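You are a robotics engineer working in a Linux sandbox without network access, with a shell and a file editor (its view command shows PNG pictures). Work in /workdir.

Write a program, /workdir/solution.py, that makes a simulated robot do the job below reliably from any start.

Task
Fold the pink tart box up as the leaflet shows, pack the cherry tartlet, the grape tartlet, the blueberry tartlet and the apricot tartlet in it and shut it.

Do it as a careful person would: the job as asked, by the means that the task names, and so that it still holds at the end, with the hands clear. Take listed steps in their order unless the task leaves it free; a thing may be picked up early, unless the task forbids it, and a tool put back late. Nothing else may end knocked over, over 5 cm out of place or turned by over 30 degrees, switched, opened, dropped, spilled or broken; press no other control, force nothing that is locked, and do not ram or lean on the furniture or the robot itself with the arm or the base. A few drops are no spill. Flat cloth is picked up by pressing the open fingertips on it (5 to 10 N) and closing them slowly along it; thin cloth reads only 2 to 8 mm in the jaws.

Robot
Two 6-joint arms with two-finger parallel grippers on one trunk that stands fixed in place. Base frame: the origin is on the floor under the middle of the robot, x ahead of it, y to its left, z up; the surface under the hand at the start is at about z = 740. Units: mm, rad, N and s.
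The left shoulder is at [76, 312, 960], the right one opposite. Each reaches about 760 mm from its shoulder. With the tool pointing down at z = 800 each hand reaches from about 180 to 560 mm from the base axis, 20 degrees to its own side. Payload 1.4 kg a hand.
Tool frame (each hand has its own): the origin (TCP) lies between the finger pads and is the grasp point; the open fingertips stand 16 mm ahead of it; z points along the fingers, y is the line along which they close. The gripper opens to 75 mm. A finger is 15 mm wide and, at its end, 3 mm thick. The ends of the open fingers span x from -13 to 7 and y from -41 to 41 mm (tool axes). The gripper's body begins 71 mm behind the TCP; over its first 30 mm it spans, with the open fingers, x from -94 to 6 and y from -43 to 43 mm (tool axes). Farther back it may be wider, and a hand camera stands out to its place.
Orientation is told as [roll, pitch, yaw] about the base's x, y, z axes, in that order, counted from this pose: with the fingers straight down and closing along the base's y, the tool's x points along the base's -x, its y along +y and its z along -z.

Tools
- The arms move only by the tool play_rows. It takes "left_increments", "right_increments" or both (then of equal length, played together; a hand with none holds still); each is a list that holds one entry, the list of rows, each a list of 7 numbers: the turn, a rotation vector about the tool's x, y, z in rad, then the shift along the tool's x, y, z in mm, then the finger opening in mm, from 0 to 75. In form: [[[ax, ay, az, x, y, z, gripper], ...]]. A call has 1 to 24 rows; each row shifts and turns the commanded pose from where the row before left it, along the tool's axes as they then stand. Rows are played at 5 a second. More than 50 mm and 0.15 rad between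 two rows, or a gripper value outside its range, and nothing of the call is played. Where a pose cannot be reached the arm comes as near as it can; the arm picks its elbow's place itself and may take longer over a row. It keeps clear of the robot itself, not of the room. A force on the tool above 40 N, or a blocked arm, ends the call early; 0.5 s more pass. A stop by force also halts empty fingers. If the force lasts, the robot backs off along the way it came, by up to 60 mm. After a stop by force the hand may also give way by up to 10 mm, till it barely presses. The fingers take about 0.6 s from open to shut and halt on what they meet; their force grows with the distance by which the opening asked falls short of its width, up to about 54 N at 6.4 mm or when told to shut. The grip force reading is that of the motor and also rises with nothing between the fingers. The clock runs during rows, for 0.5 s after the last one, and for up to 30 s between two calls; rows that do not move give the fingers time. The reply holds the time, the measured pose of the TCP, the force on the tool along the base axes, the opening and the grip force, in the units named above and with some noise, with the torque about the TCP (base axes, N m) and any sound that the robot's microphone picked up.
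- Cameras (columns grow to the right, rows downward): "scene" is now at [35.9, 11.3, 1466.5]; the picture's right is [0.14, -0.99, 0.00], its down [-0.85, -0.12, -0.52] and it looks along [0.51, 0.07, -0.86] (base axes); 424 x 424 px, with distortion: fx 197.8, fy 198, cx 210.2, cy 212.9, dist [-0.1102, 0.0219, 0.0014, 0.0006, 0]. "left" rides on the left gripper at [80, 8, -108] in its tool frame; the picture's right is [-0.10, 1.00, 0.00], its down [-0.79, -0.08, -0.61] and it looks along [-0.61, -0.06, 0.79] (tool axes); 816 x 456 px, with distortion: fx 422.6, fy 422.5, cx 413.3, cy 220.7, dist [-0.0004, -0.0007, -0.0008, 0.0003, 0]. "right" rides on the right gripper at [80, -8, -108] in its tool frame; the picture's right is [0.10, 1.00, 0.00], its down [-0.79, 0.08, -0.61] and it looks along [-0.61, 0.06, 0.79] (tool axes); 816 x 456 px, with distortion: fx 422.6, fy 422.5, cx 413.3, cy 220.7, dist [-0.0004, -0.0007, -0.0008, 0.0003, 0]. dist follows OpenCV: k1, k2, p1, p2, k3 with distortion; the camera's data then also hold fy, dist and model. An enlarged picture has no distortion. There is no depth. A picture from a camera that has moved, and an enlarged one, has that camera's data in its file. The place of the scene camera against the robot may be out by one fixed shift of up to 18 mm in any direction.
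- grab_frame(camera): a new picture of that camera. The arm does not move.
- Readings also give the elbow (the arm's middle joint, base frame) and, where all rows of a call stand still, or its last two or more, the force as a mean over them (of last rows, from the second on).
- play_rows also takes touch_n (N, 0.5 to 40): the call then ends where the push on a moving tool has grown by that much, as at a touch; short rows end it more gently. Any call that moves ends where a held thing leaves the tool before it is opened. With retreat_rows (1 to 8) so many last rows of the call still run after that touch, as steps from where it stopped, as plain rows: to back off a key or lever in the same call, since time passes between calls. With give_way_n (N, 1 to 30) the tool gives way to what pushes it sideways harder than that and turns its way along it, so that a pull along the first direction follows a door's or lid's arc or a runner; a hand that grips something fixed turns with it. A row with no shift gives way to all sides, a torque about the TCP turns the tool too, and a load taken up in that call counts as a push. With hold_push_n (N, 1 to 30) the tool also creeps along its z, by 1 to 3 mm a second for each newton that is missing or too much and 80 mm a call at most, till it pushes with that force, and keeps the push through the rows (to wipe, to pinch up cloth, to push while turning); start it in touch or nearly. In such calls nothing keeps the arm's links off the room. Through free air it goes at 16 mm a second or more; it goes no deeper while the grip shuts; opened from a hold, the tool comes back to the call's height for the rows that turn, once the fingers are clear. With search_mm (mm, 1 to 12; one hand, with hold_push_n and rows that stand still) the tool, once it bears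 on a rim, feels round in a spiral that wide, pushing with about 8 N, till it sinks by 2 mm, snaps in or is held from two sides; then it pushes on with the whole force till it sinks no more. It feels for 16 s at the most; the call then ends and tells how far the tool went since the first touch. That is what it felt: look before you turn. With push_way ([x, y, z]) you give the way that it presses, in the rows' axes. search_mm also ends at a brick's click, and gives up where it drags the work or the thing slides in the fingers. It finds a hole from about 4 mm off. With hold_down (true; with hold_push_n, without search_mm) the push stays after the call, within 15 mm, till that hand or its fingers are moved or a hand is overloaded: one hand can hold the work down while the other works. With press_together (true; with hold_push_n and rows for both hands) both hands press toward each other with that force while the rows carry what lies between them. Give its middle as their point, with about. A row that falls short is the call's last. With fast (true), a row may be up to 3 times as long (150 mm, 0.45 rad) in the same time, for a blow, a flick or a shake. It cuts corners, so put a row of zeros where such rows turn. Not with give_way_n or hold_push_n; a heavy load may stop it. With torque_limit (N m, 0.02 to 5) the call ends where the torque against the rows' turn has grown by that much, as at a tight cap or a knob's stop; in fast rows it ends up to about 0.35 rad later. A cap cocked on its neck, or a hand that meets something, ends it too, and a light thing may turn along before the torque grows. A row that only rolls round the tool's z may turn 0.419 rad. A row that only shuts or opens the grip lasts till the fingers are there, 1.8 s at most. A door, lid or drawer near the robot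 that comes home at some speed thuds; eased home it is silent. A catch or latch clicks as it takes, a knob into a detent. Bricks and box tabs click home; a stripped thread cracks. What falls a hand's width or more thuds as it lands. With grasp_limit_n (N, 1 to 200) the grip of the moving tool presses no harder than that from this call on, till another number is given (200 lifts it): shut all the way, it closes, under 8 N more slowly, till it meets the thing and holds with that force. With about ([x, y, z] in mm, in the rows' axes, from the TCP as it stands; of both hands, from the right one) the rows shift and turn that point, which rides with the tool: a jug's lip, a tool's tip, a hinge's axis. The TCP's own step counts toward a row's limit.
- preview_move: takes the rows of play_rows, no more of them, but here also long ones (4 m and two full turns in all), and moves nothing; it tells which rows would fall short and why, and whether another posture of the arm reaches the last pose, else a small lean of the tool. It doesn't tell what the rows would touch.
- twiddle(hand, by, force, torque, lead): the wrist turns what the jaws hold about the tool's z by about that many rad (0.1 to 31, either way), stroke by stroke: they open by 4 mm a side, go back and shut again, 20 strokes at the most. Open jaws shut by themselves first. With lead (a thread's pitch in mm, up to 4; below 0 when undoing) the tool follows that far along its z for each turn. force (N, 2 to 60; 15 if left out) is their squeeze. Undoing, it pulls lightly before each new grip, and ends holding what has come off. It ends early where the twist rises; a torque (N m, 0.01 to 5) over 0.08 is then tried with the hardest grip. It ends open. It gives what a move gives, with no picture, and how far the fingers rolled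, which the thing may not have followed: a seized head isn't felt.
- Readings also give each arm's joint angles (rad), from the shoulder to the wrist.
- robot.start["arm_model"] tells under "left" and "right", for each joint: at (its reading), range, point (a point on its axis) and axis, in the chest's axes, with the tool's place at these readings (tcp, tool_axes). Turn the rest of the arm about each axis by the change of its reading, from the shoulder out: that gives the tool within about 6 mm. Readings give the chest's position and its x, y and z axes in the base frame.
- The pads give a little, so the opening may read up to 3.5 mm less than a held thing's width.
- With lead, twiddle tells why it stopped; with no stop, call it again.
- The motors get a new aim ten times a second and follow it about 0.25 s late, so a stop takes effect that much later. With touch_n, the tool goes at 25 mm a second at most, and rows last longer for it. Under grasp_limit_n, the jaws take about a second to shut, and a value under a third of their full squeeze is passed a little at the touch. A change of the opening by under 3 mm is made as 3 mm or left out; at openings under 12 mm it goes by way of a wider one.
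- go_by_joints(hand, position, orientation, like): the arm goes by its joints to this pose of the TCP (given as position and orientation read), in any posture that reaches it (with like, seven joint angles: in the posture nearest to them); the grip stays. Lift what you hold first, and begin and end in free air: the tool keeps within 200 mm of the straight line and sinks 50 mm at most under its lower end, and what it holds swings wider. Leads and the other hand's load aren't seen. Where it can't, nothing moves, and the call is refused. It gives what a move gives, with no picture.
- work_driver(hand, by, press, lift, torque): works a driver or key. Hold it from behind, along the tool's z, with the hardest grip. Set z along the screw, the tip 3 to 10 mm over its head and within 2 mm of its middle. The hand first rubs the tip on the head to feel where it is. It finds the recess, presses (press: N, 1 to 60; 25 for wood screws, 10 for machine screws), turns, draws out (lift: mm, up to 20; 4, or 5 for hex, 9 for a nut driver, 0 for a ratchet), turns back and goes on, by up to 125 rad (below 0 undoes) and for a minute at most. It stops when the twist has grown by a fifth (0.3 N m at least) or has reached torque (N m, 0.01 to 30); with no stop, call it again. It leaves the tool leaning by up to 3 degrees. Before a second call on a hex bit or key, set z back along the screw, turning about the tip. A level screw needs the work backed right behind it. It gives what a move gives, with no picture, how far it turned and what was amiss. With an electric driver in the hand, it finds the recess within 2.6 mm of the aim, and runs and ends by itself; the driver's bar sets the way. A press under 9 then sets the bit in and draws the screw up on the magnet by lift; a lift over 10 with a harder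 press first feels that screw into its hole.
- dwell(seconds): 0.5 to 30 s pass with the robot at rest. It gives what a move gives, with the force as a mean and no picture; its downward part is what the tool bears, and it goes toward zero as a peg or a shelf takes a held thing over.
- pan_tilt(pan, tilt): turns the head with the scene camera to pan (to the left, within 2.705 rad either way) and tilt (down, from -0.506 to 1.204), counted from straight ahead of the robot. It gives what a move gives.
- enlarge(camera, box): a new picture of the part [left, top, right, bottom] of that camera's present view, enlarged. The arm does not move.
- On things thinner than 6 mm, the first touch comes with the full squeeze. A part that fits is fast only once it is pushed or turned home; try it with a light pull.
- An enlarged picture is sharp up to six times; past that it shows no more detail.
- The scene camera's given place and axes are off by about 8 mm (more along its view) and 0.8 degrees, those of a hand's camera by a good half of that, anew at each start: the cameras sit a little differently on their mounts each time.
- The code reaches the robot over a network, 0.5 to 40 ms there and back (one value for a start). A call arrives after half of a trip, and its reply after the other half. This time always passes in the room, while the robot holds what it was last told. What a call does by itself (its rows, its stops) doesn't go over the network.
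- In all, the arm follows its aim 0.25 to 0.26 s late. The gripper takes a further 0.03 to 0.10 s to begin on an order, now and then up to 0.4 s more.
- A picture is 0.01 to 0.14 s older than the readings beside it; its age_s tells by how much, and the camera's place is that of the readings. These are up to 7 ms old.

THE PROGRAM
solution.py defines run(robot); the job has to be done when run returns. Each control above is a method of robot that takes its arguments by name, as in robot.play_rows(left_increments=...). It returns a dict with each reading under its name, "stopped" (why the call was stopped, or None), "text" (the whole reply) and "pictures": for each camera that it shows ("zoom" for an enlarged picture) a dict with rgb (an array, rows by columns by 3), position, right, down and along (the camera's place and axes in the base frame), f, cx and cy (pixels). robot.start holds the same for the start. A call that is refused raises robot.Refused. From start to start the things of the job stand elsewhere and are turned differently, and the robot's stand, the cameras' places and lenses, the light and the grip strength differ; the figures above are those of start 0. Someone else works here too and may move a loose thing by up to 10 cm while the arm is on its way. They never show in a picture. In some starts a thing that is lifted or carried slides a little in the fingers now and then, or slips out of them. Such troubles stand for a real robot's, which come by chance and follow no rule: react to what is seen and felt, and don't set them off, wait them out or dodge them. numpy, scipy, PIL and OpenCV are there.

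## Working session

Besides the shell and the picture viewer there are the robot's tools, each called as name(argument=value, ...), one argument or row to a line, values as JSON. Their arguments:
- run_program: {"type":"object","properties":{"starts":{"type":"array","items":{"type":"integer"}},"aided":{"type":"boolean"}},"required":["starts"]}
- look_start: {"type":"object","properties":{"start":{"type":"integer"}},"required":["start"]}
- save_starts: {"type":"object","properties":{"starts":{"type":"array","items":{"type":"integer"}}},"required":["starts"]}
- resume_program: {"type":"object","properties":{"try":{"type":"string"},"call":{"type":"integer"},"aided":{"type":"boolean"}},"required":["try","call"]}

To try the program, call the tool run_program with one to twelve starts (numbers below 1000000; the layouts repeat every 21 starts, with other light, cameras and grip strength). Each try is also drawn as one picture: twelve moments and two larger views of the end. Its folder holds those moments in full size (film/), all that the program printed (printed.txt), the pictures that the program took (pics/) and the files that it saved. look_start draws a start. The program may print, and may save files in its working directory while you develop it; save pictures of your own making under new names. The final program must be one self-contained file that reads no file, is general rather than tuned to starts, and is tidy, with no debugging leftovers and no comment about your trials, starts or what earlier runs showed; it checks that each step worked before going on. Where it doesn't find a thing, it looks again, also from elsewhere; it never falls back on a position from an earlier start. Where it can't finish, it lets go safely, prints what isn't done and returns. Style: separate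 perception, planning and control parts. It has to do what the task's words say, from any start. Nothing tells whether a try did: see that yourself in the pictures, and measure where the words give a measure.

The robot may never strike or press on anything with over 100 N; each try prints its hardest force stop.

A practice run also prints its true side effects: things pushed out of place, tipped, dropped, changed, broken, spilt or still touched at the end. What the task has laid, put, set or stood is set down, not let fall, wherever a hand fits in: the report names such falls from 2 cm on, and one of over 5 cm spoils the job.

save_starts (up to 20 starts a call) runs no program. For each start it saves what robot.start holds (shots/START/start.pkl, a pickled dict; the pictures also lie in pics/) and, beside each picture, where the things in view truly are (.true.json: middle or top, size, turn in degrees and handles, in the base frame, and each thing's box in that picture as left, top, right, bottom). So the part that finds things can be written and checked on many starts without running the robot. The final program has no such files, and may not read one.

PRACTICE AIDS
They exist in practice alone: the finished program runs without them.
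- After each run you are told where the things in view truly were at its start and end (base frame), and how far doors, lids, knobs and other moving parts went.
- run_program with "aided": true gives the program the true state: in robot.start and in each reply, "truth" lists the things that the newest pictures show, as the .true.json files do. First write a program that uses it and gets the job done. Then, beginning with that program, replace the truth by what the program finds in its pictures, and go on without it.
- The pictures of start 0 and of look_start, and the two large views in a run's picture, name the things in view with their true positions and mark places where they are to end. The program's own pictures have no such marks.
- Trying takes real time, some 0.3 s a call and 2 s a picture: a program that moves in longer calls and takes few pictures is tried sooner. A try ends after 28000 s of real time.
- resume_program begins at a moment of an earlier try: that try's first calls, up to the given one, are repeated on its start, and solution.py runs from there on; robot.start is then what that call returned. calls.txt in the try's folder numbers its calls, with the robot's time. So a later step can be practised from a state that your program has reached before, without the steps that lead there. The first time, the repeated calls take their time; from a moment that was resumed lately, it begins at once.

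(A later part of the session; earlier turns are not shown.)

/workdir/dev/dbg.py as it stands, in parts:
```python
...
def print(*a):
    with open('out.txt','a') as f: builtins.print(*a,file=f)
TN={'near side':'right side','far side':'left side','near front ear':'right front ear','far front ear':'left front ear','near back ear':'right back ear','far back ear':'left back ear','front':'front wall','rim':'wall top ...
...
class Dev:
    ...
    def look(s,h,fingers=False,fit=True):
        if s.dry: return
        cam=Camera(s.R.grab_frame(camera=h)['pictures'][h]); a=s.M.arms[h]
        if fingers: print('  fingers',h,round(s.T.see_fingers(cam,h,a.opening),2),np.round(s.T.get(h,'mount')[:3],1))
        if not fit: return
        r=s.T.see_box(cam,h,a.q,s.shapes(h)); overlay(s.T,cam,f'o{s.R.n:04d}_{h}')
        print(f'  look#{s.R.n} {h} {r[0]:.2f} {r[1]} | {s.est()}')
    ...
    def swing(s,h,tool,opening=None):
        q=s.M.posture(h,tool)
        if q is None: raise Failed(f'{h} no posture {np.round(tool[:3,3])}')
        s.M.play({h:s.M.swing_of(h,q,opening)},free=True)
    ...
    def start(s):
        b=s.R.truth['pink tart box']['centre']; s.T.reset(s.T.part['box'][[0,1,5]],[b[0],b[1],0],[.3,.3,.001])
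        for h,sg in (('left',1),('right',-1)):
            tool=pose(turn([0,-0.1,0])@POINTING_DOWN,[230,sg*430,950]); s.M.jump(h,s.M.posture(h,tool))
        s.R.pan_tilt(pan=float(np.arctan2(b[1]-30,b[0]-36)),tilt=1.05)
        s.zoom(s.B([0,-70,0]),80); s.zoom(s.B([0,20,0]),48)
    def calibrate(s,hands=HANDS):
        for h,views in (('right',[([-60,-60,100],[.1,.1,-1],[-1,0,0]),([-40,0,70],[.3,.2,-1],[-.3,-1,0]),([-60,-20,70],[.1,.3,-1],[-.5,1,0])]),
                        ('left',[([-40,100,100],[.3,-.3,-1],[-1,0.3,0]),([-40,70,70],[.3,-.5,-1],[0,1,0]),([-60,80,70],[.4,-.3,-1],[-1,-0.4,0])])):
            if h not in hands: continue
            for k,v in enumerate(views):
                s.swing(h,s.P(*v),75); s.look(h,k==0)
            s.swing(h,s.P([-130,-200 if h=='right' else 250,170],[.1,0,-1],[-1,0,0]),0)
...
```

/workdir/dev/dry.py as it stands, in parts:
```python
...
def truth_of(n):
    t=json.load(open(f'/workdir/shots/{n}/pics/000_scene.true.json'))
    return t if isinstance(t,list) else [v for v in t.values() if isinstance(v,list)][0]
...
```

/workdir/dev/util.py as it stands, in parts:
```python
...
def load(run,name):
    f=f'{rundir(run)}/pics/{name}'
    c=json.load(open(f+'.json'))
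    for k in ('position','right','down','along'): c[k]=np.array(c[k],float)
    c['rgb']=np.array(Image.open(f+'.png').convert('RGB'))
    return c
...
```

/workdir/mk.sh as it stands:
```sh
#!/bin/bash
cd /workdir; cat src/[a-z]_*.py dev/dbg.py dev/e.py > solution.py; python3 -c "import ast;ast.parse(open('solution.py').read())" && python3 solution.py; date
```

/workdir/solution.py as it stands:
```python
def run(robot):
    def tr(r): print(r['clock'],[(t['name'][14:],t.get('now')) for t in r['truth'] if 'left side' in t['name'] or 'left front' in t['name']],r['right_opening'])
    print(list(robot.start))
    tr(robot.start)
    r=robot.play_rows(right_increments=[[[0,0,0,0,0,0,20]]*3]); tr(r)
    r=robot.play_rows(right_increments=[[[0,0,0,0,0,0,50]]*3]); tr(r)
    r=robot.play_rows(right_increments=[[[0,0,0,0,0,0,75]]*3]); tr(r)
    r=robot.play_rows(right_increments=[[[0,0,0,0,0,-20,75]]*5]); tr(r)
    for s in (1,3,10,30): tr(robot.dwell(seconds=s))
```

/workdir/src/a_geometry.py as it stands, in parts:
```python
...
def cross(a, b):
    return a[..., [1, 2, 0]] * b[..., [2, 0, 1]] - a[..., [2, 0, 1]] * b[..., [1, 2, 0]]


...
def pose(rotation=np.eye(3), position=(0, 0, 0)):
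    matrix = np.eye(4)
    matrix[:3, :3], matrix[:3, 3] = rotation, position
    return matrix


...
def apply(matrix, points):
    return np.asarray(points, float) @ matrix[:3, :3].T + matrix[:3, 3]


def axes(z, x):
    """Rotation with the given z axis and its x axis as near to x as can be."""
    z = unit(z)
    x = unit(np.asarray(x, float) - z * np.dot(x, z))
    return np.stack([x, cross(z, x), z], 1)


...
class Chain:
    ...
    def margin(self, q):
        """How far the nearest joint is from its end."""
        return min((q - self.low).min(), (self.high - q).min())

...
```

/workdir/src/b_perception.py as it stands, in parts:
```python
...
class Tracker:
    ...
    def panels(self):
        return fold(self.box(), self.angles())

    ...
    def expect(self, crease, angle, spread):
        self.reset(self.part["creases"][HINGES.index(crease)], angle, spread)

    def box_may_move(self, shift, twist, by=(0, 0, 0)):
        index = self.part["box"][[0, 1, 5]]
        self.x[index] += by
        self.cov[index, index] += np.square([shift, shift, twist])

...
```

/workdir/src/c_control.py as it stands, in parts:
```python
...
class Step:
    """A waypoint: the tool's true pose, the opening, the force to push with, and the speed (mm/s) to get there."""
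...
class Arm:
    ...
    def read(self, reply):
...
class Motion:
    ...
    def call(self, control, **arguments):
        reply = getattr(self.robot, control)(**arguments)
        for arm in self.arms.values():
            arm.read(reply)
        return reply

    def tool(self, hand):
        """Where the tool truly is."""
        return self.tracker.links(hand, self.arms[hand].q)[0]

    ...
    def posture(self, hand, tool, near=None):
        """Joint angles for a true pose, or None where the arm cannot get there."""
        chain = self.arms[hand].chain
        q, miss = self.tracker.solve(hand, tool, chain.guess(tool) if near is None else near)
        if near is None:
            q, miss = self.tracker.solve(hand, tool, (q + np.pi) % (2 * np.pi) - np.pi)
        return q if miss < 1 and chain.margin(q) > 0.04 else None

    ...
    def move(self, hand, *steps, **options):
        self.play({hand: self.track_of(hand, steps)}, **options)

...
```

View /workdir/start0/pics/000_scene.png

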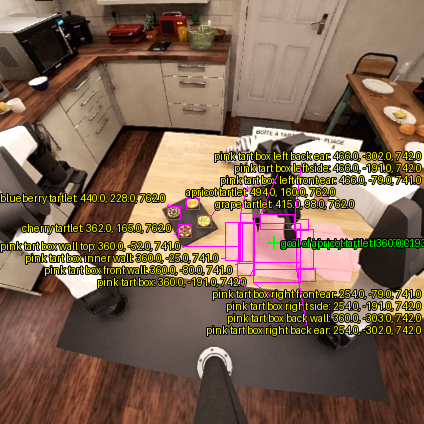

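```bash
cd /workdir && ls runs runs/020_start7 runs/019_start7 pics tmp | head -120; cat start0/pics/000_scene.true.json 2>/dev/null | head -50; ls shots/0 shots/0/pics
```

```text
pics:

runs:
002_start1
003_start0
004_start0
005_start0
006_start6
007_start0
007_start6
007_start9
008_start9
009_start6
010_start0
010_start6
010_start9
011_start6
012_start0
013_start0
014_start7
015_start7
016_start7
017_start0
017_start7
018_start7
019_start7
020_start7

runs/019_start7:
calls.txt
film
film.png
log.pkl
o0005_head.jpg
o0006_head.jpg
o0008_right.jpg
o0010_right.jpg
o0013_right.jpg
o0016_right.jpg
o0022_right.jpg
o0024_right.jpg
o0030_right.jpg
o0032_right.jpg
o0038_right.jpg
o0040_right.jpg
o0046_right.jpg
o0048_right.jpg
out.txt
pics
printed.txt
solution.py

runs/020_start7:
calls.txt
film
film.png
printed.txt
solution.py

tmp:
a.png
b.png
cal.pkl
dry
scenes0.png
scenes1.png
shots/0:
pics
start.pkl

shots/0/pics:
000_left.json
000_left.png
000_left.true.json
000_right.json
000_right.png
000_right.true.json
000_scene.json
000_scene.png
000_scene.true.json
```

```bash
cd /workdir && python3 -c "
import json
for t in json.load(open('shots/0/pics/000_scene.true.json')) if isinstance(json.load(open('shots/0/pics/000_scene.true.json')),list) else json.load(open('shots/0/pics/000_scene.true.json'))['things']:
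    print(t)
" | cut -c1-600; cat runs/019_start7/out.txt | cut -c1-220
```

```text
{'name': 'pink tart box', 'centre': [360.0, -191.0, 742.0], 'size': [163.0, 173.0, 3.0], 'yaw': 180.0, 'tilt': 0, 'foot_top_z': [740.0, 743.0], 'box': [253, 223, 300, 269]}
{'name': 'cherry tartlet', 'centre': [362.0, 165.0, 762.0], 'size': [54.0, 53.0, 20.0], 'yaw': -51.0, 'tilt': 0, 'foot_top_z': [752.0, 772.0], 'box': [178, 224, 191, 237]}
{'name': 'pink tart box inside', 'top': [360.0, -193.0, 743.0], 'size': [136.0, 136.0], 'yaw': 180.0}
{'name': 'grape tartlet', 'centre': [415.0, 98.0, 762.0], 'size': [54.0, 53.0, 20.0], 'yaw': -28.0, 'tilt': 0, 'foot_top_z': [752.0, 772.0], 'box': [197, 215, 211, 227]}
{'name': 'blueberry tartlet', 'centre': [440.0, 228.0, 762.0], 'size': [54.0, 53.0, 20.0], 'yaw': -5.0, 'tilt': 0, 'foot_top_z': [752.0, 772.0], 'box': [167, 206, 180, 219]}
{'name': 'apricot tartlet', 'centre': [494.0, 160.0, 762.0], 'size': [54.0, 53.0, 20.0], 'yaw': 18.0, 'tilt': 0, 'foot_top_z': [752.0, 772.0], 'box': [186, 198, 199, 209]}
{'name': 'pink tart box front wall', 'centre': [360.0, -80.0, 741.0], 'moves': 'turns', 'axis': [1.0, 0.0, 0.0], 'pivot': [360.0, -105.0, 741.0], 'now': 0.0, 'shut_open': [90.0, 0.0], 'box': [239, 222, 254, 263]}
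{'name': 'pink tart box right front ear', 'centre': [254.0, -79.0, 741.0], 'handles': [[258.0, -56.0, 741.0]], 'moves': 'turns', 'axis': [1.0, 0.0, 0.0], 'pivot': [253.0, -108.0, 741.0], 'now': 0.0, 'shut_open': [90.0, 0.0], 'box': [237, 261, 254, 275]}
{'name': 'pink tart box wall top', 'centre': [360.0, -52.0, 741.0], 'moves': 'turns', 'axis': [1.0, 0.0, 0.0], 'pivot': [360.0, -56.0, 741.0], 'now': -0.0, 'shut_open': [90.0, 0.0], 'box': [238, 222, 242, 260]}
{'name': 'pink tart box right side', 'centre': [254.0, -191.0, 742.0], 'moves': 'turns', 'axis': [0.0, 1.0, 0.0], 'pivot': [278.0, -191.0, 742.0], 'now': -0.0, 'shut_open': [90.0, 0.0], 'box': [253, 262, 300, 282]}
{'name': 'pink tart box inner wall', 'centre': [360.0, -25.0, 741.0], 'handles': [[360.0, -9.0, 741.0]], 'moves': 'turns', 'axis': [1.0, 0.0, 0.0], 'pivot': [360.0, -49.0, 741.0], 'now': -0.0, 'shut_open': [90.0, 0.0], 'box': [225, 222, 240, 260]}
{'name': 'pink tart box left front ear', 'centre': [466.0, -79.0, 741.0], 'handles': [[456.0, -56.0, 741.0]], 'moves': 'turns', 'axis': [1.0, 0.0, 0.0], 'pivot': [467.0, -108.0, 741.0], 'now': 0.0, 'shut_open': [90.0, 0.0], 'box': [240, 213, 254, 223]}
{'name': 'pink tart box left side', 'centre': [466.0, -191.0, 742.0], 'moves': 'turns', 'axis': [0.0, -1.0, 0.0], 'pivot': [441.0, -191.0, 742.0], 'now': -0.0, 'shut_open': [90.0, 0.0], 'box': [260, 214, 295, 229]}
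{'name': 'pink tart box back wall', 'centre': [360.0, -303.0, 742.0], 'moves': 'turns', 'axis': [-1.0, 0.0, 0.0], 'pivot': [360.0, -278.0, 742.0], 'now': -0.0, 'shut_open': [90.0, 0.0], 'box': [296, 229, 313, 269]}
{'name': 'pink tart box right back ear', 'centre': [254.0, -302.0, 742.0], 'handles': [[258.0, -323.0, 742.0]], 'moves': 'turns', 'axis': [-1.0, 0.0, 0.0], 'pivot': [253.0, -275.0, 742.0], 'now': -0.0, 'shut_open': [90.0, 0.0], 'box': [298, 268, 315, 281]}
{'name': 'pink tart box left back ear', 'centre': [466.0, -302.0, 742.0], 'handles': [[456.0, -323.0, 742.0]], 'moves': 'turns', 'axis': [-1.0, 0.0, 0.0], 'pivot': [467.0, -275.0, 742.0], 'now': -0.0, 'shut_open': [90.0, 0.0], 'box': [294, 219, 308, 230]}
  zoom#5 0.91 328 | est(360.0,-191.0) y0.0 
  zoom#6 0.87 160 | est(360.0,-191.0) y0.0 
  fingers right 0.97 [ 3.6 -0.6 -2.5]
  look#8 right 0.87 129 | est(360.0,-191.0) y0.0 
  look#10 right 0.86 110 | est(360.0,-191.0) y0.0 
  look#13 right 0.73 77 | est(360.0,-191.0) y0.0 
== far side 20 18 14 -1 [0.29 0.75]
  look#16 right 0.88 114 | est(360.0,-191.0) y0.0 
#17 near A[-12.7  -0.   14.7] B[57.2  0.  11.3] F[0. 1. 2.] g70.0/0.1 | box(360,-191,742) y0 t0 
#18 down A[-11.5   1.4   4.2] B[58.   1.1  0.4] F[-5. -1. 18.] g69.6/0.0 | box(360,-191,742) y0 t0 
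#19 shut A[-0.7  1.3  3.6] B[51.3  0.8  1. ] F[-0.  1. 17.] g52.1/15.5 | box(363,-191,741) y0 t0 
#20 up A[-1.9  0.8  4.2] B[46.8  0.5 19.4] F[ 3. -1. 17.] g51.1/10.3 | box(363,-191,741) y0 t0 FS=22.5 
#21 off A[-10.1   2.9  90.3] B[ 63.7   3.2 103. ] F[ 0.  1. -2.] g74.9/0.1 | box(362,-191,742) y0 t0 FS=3.9 
  look#22 right 0.91 99 | est(361.8,-190.6) y0.1 FS=4
       box(362,-191,742) y0 t0 FS=3.9 
== far side 20 26 12 -1 [0.29 0.74]
  look#24 right 0.89 110 | est(361.4,-190.7) y-0.0 FS=4
#25 near A[-13.   -1.2  13.5] B[56.8 -1.   9.5] F[-1. -0.  2.] g70.0/0.1 | box(362,-191,742) y0 t0 FS=3.9 
#26 down A[-11.3   2.1   3.8] B[57.9  1.8 -0.1] F[-8. -2. 20.] g69.3/0.3 | box(362,-191,742) y0 t0 FS=3.9 
#27 shut A[-1.6  2.3  3.2] B[51.8  2.1  0.5] F[-2.  0. 18.] g53.5/7.6 | box(365,-191,741) y0 t0 FS=3.9 
#28 up A[-0.9  1.1  3.9] B[34.9  1.  20.5] F[ 2.  0. 14.] g39.5/0.1 | box(363,-191,741) y0 t0 FS=5.5 
#29 off A[-10.1   0.9  91.8] B[ 62.4   1.  110.5] F[-5. -1.  1.] g74.9/0.0 | box(365,-191,742) y0 t0 FS=5.5 
  look#30 right 0.92 94 | est(364.9,-190.7) y-0.2 FS=5
       box(365,-191,742) y0 t0 FS=5.5 
== far side 20 36 10 -1 [0.29 0.73]
  look#32 right 0.94 118 | est(364.2,-190.5) y-0.3 FS=5
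#33 near A[-14.3  -0.6  12.6] B[55.6 -0.2  8.4] F[-0. -1.  3.] g70.0/0.0 | box(365,-191,742) y0 t0 FS=5.5 
#34 down A[-10.    1.6   3.6] B[59.5  1.4 -0.1] F[-7. -1. 21.] g69.6/0.1 | box(365,-191,742) y0 t0 FS=5.5 
#35 shut A[0.2 2.2 3.2] B[51.5  2.1  0.5] F[-3. -1. 16.] g51.4/6.4 | box(368,-190,741) y0 t0 FS=5.6 
#36 up A[ 1.1 -0.3  3.7] B[23.5 -0.3 18.6] F[ 4.  1. 12.] g26.9/0.0 | box(367,-190,741) y0 t0 FS=3.5 
#37 off A[-5.1  3.  95.3] B[ 64.9   2.7 120.9] F[-5. -2.  1.] g74.5/0.1 | box(363,-192,741) y0 t0 FS=3.9 
  look#38 right 0.92 85 | est(364.0,-191.0) y0.2 FS=4
       box(363,-192,741) y0 t0 FS=3.9 
== far side 20 45 10 -1 [0.3  0.66]
  look#40 right 0.93 117 | est(362.7,-190.9) y0.1 FS=4
#41 near A[-14.   -0.7  12.4] B[55.5 -0.3  8.3] F[ 0. -1.  2.] g69.6/0.0 | box(363,-192,741) y0 t0 FS=3.9 
#42 down A[-10.7   2.3   4.1] B[58.1  1.6  0.2] F[-7. -2. 20.] g68.9/0.0 | box(363,-192,741) y0 t0 FS=3.9 
#43 shut A[1.1 2.3 3.6] B[50.7  1.8  1.1] F[ 0. -0. 16.] g49.7/7.4 | box(366,-191,741) y0 t0 FS=5.1 
#44 up A[-2.4 -1.5  1.7] B[18.8 -0.9 21.5] F[-2.  1. 21.] g29.0/0.0 | box(364,-191,742) y0 t0 FS=11.2 
#45 off A[-2.3  2.4 95.9] B[ 65.7   1.7 127.3] F[-4. -2.  0.] g74.9/0.0 | box(362,-192,741) y1 t0 FS=10.8 
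  look#46 right 0.92 84 | est(363.4,-192.0) y0.8 FS=11
       box(362,-192,741) y1 t0 FS=10.8 
== far side 20 50 10 -1 [0.32 0.59]
  look#48 right 0.91 116 | est(362.1,-191.8) y0.7 FS=11
#49 near A[-12.3  -0.3  12.3] B[56.5  0.2  8.5] F[ 1. -1.  2.] g68.9/0.1 | box(362,-192,741) y1 t0 FS=10.8 
#50 down A[-10.6   1.5   3.6] B[57.5  1.3 -0.3] F[-9. -3. 20.] g68.2/0.1 | box(362,-192,741) y1 t0 FS=10.8 
#51 shut A[-0.5  1.8  3.2] B[50.2  1.5  0.4] F[ 1.  0. 17.] g50.8/8.9 | box(365,-191,741) y1 t0 FS=10.8 
#52 up A[-5.1 -2.2  1.2] B[24.5 -2.1 34.3] F[-2. -0. 23.] g44.4/11.5 | box(363,-192,741) y1 t0 FS=62.2 
```

View /workdir/runs/019_start7/film.png

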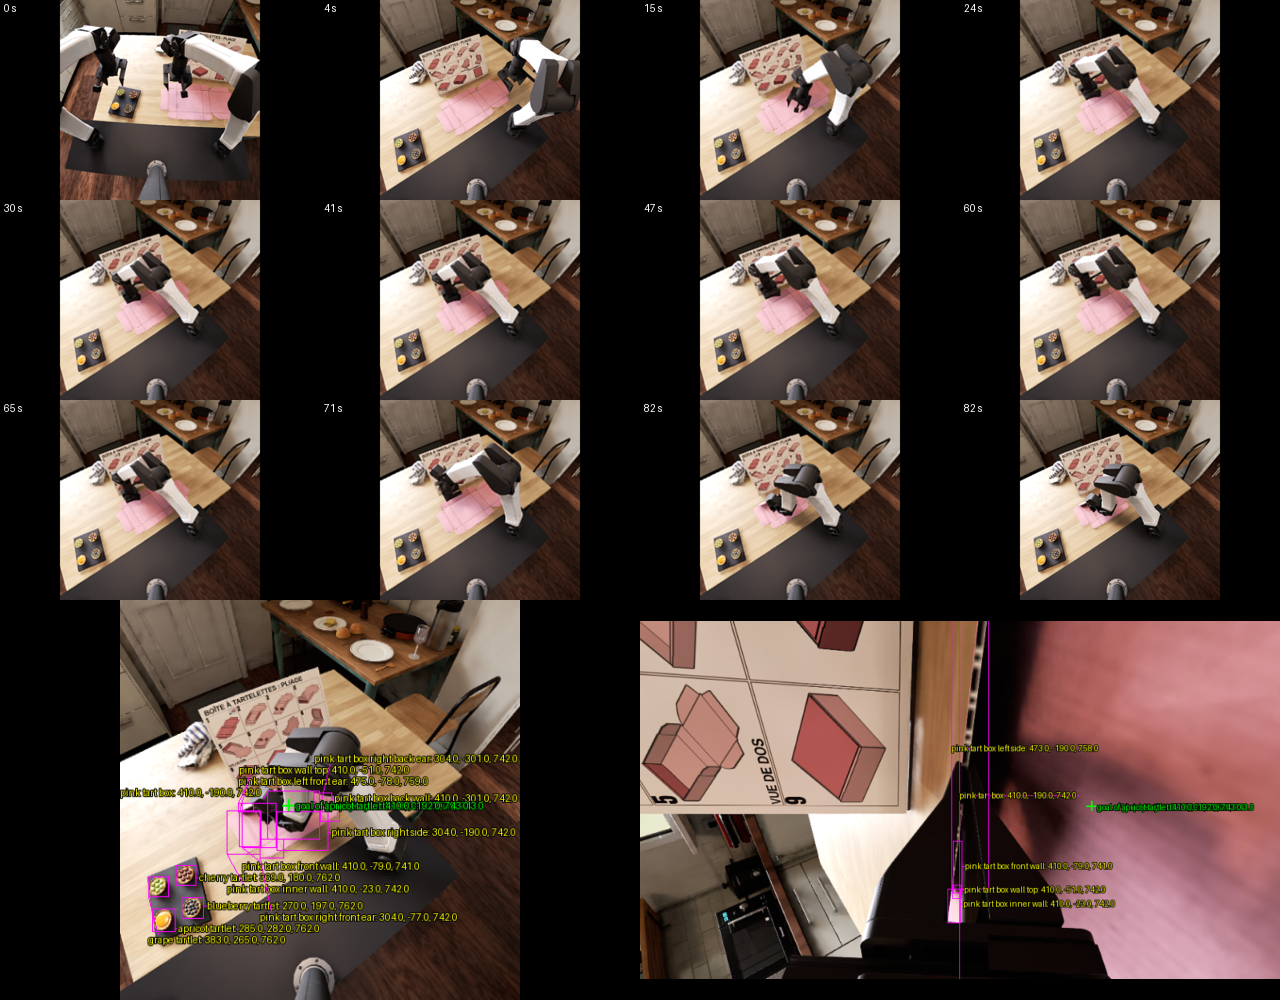

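```bash
cd /workdir && cat dev/dry.py && cat > dev/e.py <<'EOF'
def hinge_frame(D,name,at):
    """x: outwards over the flat child, y: along the crease, z: up; origin on the table under the crease"""
    p=PANELS[name]; out=cross(EZ,p.axis); o=p.pivot*[1,1,0]+np.abs(p.axis)*at
    return D.T.panels()[p.parent]@pose(axes(EZ,out),o)
class Pinch:
    def __init__(s,D,h,name,at,W,top=42):
        s.D,s.h,s.name,s.at,s.W=D,h,name,at,W; M=D.M; best=[]
        for s.sg in (1,-1):
            qs=[M.posture(h,s.P(phi,60,-20,3)) for phi in (0,top)]
            best.append(-1 if any(q is None for q in qs) else min(M.arms[h].chain.margin(q) for q in qs))
        s.sg=(1,-1)[int(np.argmax(best))]; print('==',name,s.sg,np.round(best,2)); s.ok=max(best)>0
    def A(s,w): return vec(3,-s.sg*w/2,15)
    def P(s,phi,w,X,zz):
        r=np.radians(phi); R=axes([np.sin(r),0,-np.cos(r)],[0,s.sg,0]); return hinge_frame(s.D,s.name,s.at)@pose(R,vec(X,0,zz)-R@s.A(w))
    def S(s,phi,w,X,zz,N=0,share=1.0,**k):
        return Step(s.P(phi,w,X,zz),w,push=[0,0,-N],point=s.A(w*(2*share-1)),**k)
    def st(s,tag):
        D=s.D; a=D.M.arms[s.h]; Hi=np.linalg.inv(hinge_frame(D,s.name,s.at))@D.M.tool(s.h); w=a.opening
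        A,B=apply(Hi,s.A(w)),apply(Hi,s.A(-w))
        print(f'#{D.R.n} {tag} A{np.round(A,1)} B{np.round(B,1)} ph{np.degrees(np.arctan2(B[2]-A[2],B[0]-A[0])):.0f} F{np.round(a.force)} g{w:.1f}/{D.R.log[-1][2].get(s.h+"_grip_force")} | {s.tr()}')
    def tr(s):
        R=s.D.R; b=R.now.get('pink tart box') or R.truth['pink tart box']; t=R.now.get('pink tart box '+TN[s.name])
        return f"({b['centre'][0]:.0f},{b['centre'][1]:.0f}) y{b['yaw']%360-180:.0f} th={t and t['now']}"+(f" rim={R.truth['pink tart box wall top']['now']} fr={R.truth['pink tart box front wall']['now']}" if s.name=='inner' else '')
def test(D,name,at,W,N,share):
    M=D.M; h='right'; p=Pinch(D,h,name,at,W); print('N',N,'share',share)
    if not p.ok: return
    a=75-W-5
    D.swing(h,p.P(-2.5,75,-a,70),75); D.look(h)
    M.move(h,p.S(-2.5,75,-a,14,speed=50),free=True); p.st('near')
    M.move(h,p.S(-2.5,75,-a,4,speed=20),p.S(-2.5,75,-a,3.5,N,share,rows=3)); p.st('down')
    for w in (71,68,65):
        M.move(h,p.S(-2.5,w,-a,3.5,N,share)); p.st(f'w{w}')
    a=65-W+1
    def stick(phi): 
        r=np.radians(phi); return a*np.cos(r)+np.sqrt(W*W-(a*np.sin(r))**2)
    steps=[]
    for phi,w in ((3,65),(10,65),(17,62),(24,62),(31,62),(38,59),(42,56)): steps.append(p.S(phi,w,-a,4,N,speed=300))
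    M.move(h,*steps); p.st('up')
    M.call('dwell',seconds=2); p.st('dwell')
    for w in (52,46,36):
        M.move(h,p.S(42,w,-a,4,N,rows=2)); p.st(f'w{w}')
    M.move(h,p.S(42,36,-a,6),p.S(42,36,-a,14),p.S(30,75,-a,30,rows=3),p.S(15,75,-a,90)); p.st('off')
    D.T.box_may_move(5,0.03)
    for n in ([name] if name!='inner' else ['rim','inner']): D.T.expect(n,np.radians(D.R.truth['pink tart box '+TN[n]]['now']),0.05)
    D.look(h); print('      ',D.R.tr())
def exp(D):
    M=D.M; D.start(); D.calibrate(['right'])
    k=int(D.R.truth['cherry tartlet']['centre'][0])%2
    for name,at,W,N,share in (('far side',0,48.8,20,0.9),('flap',0,41.5,12,0.9),('far wing',-230,41.3,28,0.9),('near wing',-230,41.3,20,1.1),('near side',0,48.8,20,0.7),('inner',0,47.3,20,0.9)):
        try: test(D,name,at,W,N,share)
        except Failed as e: print('FAILED',e); return
EOF
./mk.sh && python3 dev/dry.py 3 6 && grep -E "==|FAIL" tmp/dry/out.txt
```

```text
"""Kinematic dry run of solution.py: python3 dev/dry.py START"""
import sys,os,json,pickle,runpy,numpy as np
from scipy.spatial.transform import Rotation
def truth_of(n):
    t=json.load(open(f'/workdir/shots/{n}/pics/000_scene.true.json'))
    return t if isinstance(t,list) else [v for v in t.values() if isinstance(v,list)][0]
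class Fake:
    class Refused(Exception): pass
    dry=True
    def __init__(s,n,G):
        s.G=G; s.start=pickle.load(open(f'/workdir/shots/{n}/start.pkl','rb')); s.start['truth']=truth_of(n)
        s.ch={h:G['Chain'](s.start,h) for h in G['HANDS']}; s.q={h:c.zero.copy() for h,c in s.ch.items()}
        s.cmd={h:s.ch[h].forward(s.q[h]) for h in s.q}; s.op={h:75. for h in s.q}; s.t=0
    def reply(s):
        r=dict(s.start); r['clock']=s.t
        for h in s.q:
            T=s.ch[h].forward(s.q[h]); r[h+'_position']=T[:3,3].tolist(); r[h+'_orientation']=Rotation.from_matrix(T[:3,:3]@s.G['POINTING_DOWN']).as_euler('xyz').tolist()
            r[h+'_joint angles']=np.insert(s.q[h],2,0).tolist(); r[h+'_opening']=s.op[h]
        r['pictures']=dict(r['pictures'],zoom=r['pictures']['scene'])
        return r
    def play_rows(s,**k):
        for h in s.q:
            rows=k.get(h+'_increments')
            if rows:
                assert 1<=len(rows[0])<=24
                for row in rows[0]:
                    assert np.linalg.norm(row[:3])<=0.15 and np.linalg.norm(row[3:6])<=50 and 0<=row[6]<=75,row
                    s.cmd[h]=s.cmd[h]@s.G['pose'](s.G['turn'](row[:3]),row[3:6]); s.q[h]=s.ch[h].solve(s.cmd[h],s.q[h])[0]; s.op[h]=row[6]
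                n=len(rows[0])
        s.t+=0.5+0.2*n
        return s.reply()
    def go_by_joints(s,hand,position,orientation,like):
        s.q[hand]=np.delete(like,2); s.cmd[hand]=s.ch[hand].forward(s.q[hand]); s.t+=3; return s.reply()
    def __getattr__(s,n): return lambda **k: s.reply()
if __name__=='__main__':
    os.makedirs('/workdir/tmp/dry',exist_ok=True); os.chdir('/workdir/tmp/dry')
    G=runpy.run_path('/workdir/solution.py')
    for n in sys.argv[1:]:
        if os.path.exists('out.txt'): os.remove('out.txt')
        F=Fake(int(n),G)
        try: G['run'](F); print(n,'ok',round(F.t),'s')
        except G['Failed'] as e:
            import traceback; print(n,'FAILED',e,[f.lineno for f in traceback.extract_tb(e.__traceback__)], traceback.extract_tb(e.__traceback__)[2].line[:150])
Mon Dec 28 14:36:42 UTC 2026Traceback (most recent call last):
  File "/workdir/dev/dry.py", line 41, in <module>
    try: G['run'](F); print(n,'ok',round(F.t),'s')
         ~~~~~~~~^^^
  File "/workdir/solution.py", line 849, in run
    try: exp(Dev(R))
         ~~~^^^^^^^^
  File "/workdir/solution.py", line 900, in exp
    try: test(D,name,at,W,N,share)
         ~~~~^^^^^^^^^^^^^^^^^^^^^
  File "/workdir/solution.py", line 894, in test
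    for n in ([name] if name!='inner' else ['rim','inner']): D.T.expect(n,np.radians(D.R.truth['pink tart box '+TN[n]]['now']),0.05)
                                                                                     ~~~~~~~~~^^^^^^^^^^^^^^^^^^^^^^^^
KeyError: 'pink tart box lid flap'
```

```bash
cd /workdir && python3 - <<'EOF'
import re
s=open('dev/dry.py').read()
s=s.replace("s.start['truth']=truth_of(n)","s.start['truth']=truth_of(n); s.start['truth']+=[dict(name=v,now=0.) for v in ('pink tart box '+x for x in G['TN'].values()) if v not in [t['name'] for t in s.start['truth']]]")
open('dev/dry.py','w').write(s)
EOF
for s in 3 6; do python3 dev/dry.py $s && grep -E "==|FAIL" tmp/dry/out.txt; done
```

```text
3 ok 128 s
== far side -1 [0.34 0.65]
== flap -1 [-1.    0.73]
== far wing 1 [0.65 0.31]
== near wing 1 [ 0.1 -1. ]
== near side -1 [0.07 0.13]
== inner 1 [ 0.62 -1.  ]
6 ok 21 s
== far side -1 [0.12 0.45]
FAILED right no posture [508. -89. 823.]
```

run_program(
  starts=[3,10],
  aided=true,
)

```text
start 3: the program ran to its end; ended at 154 s after 100 calls; force stops 0; side effects: none; picture: runs/021_start3/film.png
truly, at the start (base frame, mm): pink tart box middle [410.0, -191.0, 742.0], turned 180.0 degrees; cherry tartlet middle [357.0, 312.0, 762.0], turned -152.0 degrees; pink tart box inside top [410.0, -193.0, 743.0], turned 180.0 degrees; grape tartlet middle [281.0, 271.0, 762.0], turned -129.0 degrees; blueberry tartlet middle [405.0, 224.0, 762.0], turned -106.0 degrees; apricot tartlet middle [329.0, 183.0, 762.0], turned -83.0 degrees; pink tart box right front ear middle [304.0, -79.0, 741.0], turned to 0.0 degrees (shut 90.0, open 0.0); pink tart box front wall middle [410.0, -80.0, 741.0], turned to 0.0 degrees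 (shut 90.0, open 0.0); pastry board middle [343.0, 248.0, 746.0], turned -152.0 degrees; pink tart box wall top middle [410.0, -52.0, 741.0], turned to -0.0 degrees (shut 90.0, open 0.0); pink tart box right side middle [304.0, -191.0, 742.0], turned to -0.0 degrees (shut 90.0, open 0.0); pink tart box inner wall middle [410.0, -25.0, 741.0], turned to -0.0 degrees (shut 90.0, open 0.0); pink tart box left front ear middle [516.0, -79.0, 741.0], turned to 0.0 degrees (shut 90.0, open 0.0); pink tart box right back ear middle [304.0, -302.0, 742.0], turned to -0.0 degrees (shut 90.0, open 0.0); pink tart box left side middle [516.0, -192.0, 742.0], turned to -0.0 degrees (shut 90.0, open 0.0); pink tart box back wall middle [410.0, -303.0, 742.0], turned to -0.0 degrees (shut 90.0, open 0.0)
truly, at the end (base frame, mm): pink tart box middle [402.0, -195.0, 741.0], turned -180.0 degrees; cherry tartlet middle [357.0, 312.0, 762.0], turned -152.0 degrees; pink tart box inside top [402.0, -197.0, 743.0], turned -180.0 degrees; grape tartlet middle [281.0, 271.0, 762.0], turned -129.0 degrees; blueberry tartlet middle [405.0, 224.0, 762.0], turned -106.0 degrees; apricot tartlet middle [329.0, 183.0, 762.0], turned -83.0 degrees; pink tart box inner wall middle [401.0, -29.0, 742.0], turned to -0.0 degrees (shut 90.0, open 0.0); pink tart box wall top middle [401.0, -56.0, 742.0], turned to 0.3 degrees (shut 90.0, open 0.0); pink tart box front wall middle [401.0, -84.0, 742.0], turned to 0.0 degrees (shut 90.0, open 0.0); pink tart box left front ear middle [507.0, -82.0, 742.0], turned to 0.1 degrees (shut 90.0, open 0.0); pink tart box right front ear middle [295.0, -84.0, 742.0], turned to 0.0 degrees (shut 90.0, open 0.0); pink tart box left side middle [508.0, -195.0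, 742.0], turned to 0.0 degrees (shut 90.0, open 0.0); pink tart box right side middle [295.0, -196.0, 742.0], turned to 0.1 degrees (shut 90.0, open 0.0); pastry board middle [343.0, 248.0, 746.0], turned -152.0 degrees; pink tart box back wall middle [402.0, -307.0, 741.0], turned to -0.0 degrees (shut 90.0, open 0.0); pink tart box left back ear middle [508.0, -305.0, 742.0], turned to 0.0 degrees (shut 90.0, open 0.0)
truly, parts that move: pink tart box right front ear turns from 90 (shut) to 0 (open) degrees: 0 at the start, 0 to 0.1 on the way, 0 at the end; pink tart box front wall turns from 90 (shut) to 0 (open) degrees: 0 at the start, 0 to 0.1 on the way, 0 at the end; pink tart box wall top turns from 90 (shut) to 0 (open) degrees: -0 at the start, -0 to 0.7 on the way, 0.3 at the end; pink tart box right side turns from 90 (shut) to 0 (open) degrees: -0 at the start, -0 to 0.8 on the way, 0.1 at the end; pink tart box inner wall turns from 90 (shut) to 0 (open) degrees: -0 at the start, -0 to 0.2 on the way, -0 at the end; pink tart box left front ear turns from 90 (shut) to 0 (open) degrees: 0 at the start, 0 to 0.1 on the way, 0.1 at the end; pink tart box right back ear turns from 90 (shut) to 0 (open) degrees: -0 at the start, -0 to -0 on the way, 0 at the end; pink tart box left side turns from 90 (shut) to 0 (open) degrees: -0 at the start, -0 to 0.6 on the way, 0 at the end

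start 10: the program ran to its end; ended at 103 s after 69 calls; force stops 0; side effects: tart box lid is still touched; picture: runs/021_start10/film.png
truly, at the start (base frame, mm): pink tart box middle [410.0, -191.0, 742.0], turned 180.0 degrees; cherry tartlet middle [483.0, 240.0, 762.0], turned -174.0 degrees; pink tart box inside top [410.0, -193.0, 743.0], turned 180.0 degrees; grape tartlet middle [397.0, 231.0, 762.0], turned -151.0 degrees; blueberry tartlet middle [493.0, 140.0, 762.0], turned -128.0 degrees; apricot tartlet middle [407.0, 131.0, 762.0], turned -105.0 degrees; pink tart box right front ear middle [304.0, -79.0, 741.0], turned to 0.0 degrees (shut 90.0, open 0.0); pink tart box right side middle [304.0, -191.0, 742.0], turned to -0.0 degrees (shut 90.0, open 0.0); pink tart box front wall middle [410.0, -80.0, 741.0], turned to 0.0 degrees (shut 90.0, open 0.0); pink tart box wall top middle [410.0, -52.0, 741.0], turned to -0.0 degrees (shut 90.0, open 0.0); pink tart box inner wall middle [410.0, -25.0, 741.0], turned to -0.0 degrees (shut 90.0, open 0.0); pink tart box right back ear middle [304.0, -302.0, 742.0], turned to -0.0 degrees (shut 90.0, open 0.0); pink tart box back wall middle [410.0, -303.0, 742.0], turned to -0.0 degrees (shut 90.0, open 0.0); pink tart box left front ear middle [516.0, -79.0, 741.0], turned to 0.0 degrees (shut 90.0, open 0.0); pink tart box left side middle [516.0, -192.0, 742.0], turned to -0.0 degrees (shut 90.0, open 0.0); pink tart box left back ear middle [516.0, -302.0, 742.0], turned to -0.0 degrees (shut 90.0, open 0.0)
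truly, at the end (base frame, mm): pink tart box middle [398.0, -187.0, 742.0], turned -180.0 degrees; cherry tartlet middle [483.0, 240.0, 762.0], turned -174.0 degrees; pink tart box inside top [399.0, -189.0, 743.0], turned -180.0 degrees; grape tartlet middle [397.0, 231.0, 762.0], turned -151.0 degrees; blueberry tartlet middle [493.0, 140.0, 762.0], turned -128.0 degrees; apricot tartlet middle [407.0, 131.0, 762.0], turned -105.0 degrees; pink tart box right lid wing middle [304.0, -409.0, 741.0], turned to 0.1 degrees (shut 90.0, open 0.0); pink tart box lid middle [400.0, -405.0, 741.0], turned to 0.0 degrees (shut 90.0, open 0.0); pink tart box right back ear middle [293.0, -299.0, 742.0], turned to 0.0 degrees (shut 90.0, open 0.0); pink tart box back wall middle [399.0, -299.0, 742.0], turned to -0.0 degrees (shut 90.0, open 0.0); pink tart box left lid wing middle [495.0, -407.0, 746.0], turned to 14.6 degrees (shut 90.0, open 0.0); pink tart box left back ear middle [505.0, -297.0, 743.0], turned to 0.0 degrees (shut 90.0, open 0.0); pink tart box right side middle [292.0, -188.0, 742.0], turned to 0.0 degrees (shut 90.0, open 0.0); pink tart box left side middle [505.0, -187.0, 743.0], turned to 4.4 degrees (shut 90.0, open 0.0); pink tart box front wall middle [398.0, -76.0, 742.0], turned to 0.0 degrees (shut 90.0, open 0.0); pink tart box right front ear middle [292.0, -76.0, 742.0], turned to 0.0 degrees (shut 90.0, open 0.0)
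truly, parts that move: pink tart box right front ear turns from 90 (shut) to 0 (open) degrees: 0 at the start, 0 to 0 on the way, 0 at the end; pink tart box right side turns from 90 (shut) to 0 (open) degrees: -0 at the start, -0 to -0 on the way, 0 at the end; pink tart box front wall turns from 90 (shut) to 0 (open) degrees: 0 at the start, 0 to 0.1 on the way, 0 at the end; pink tart box wall top turns from 90 (shut) to 0 (open) degrees: -0 at the start, -0 to -0 on the way, -0 at the end; pink tart box inner wall turns from 90 (shut) to 0 (open) degrees: -0 at the start, -0 to -0 on the way, -0 at the end; pink tart box right back ear turns from 90 (shut) to 0 (open) degrees: -0 at the start, -0 to -0 on the way, 0 at the end; pink tart box back wall turns from 90 (shut) to 0 (open) degrees: -0 at the start, -0.1 to -0 on the way, -0 at the end; pink tart box left front ear turns from 90 (shut) to 0 (open) degrees: 0 at the start, 0 to 0 on the way, 0 at the end
```

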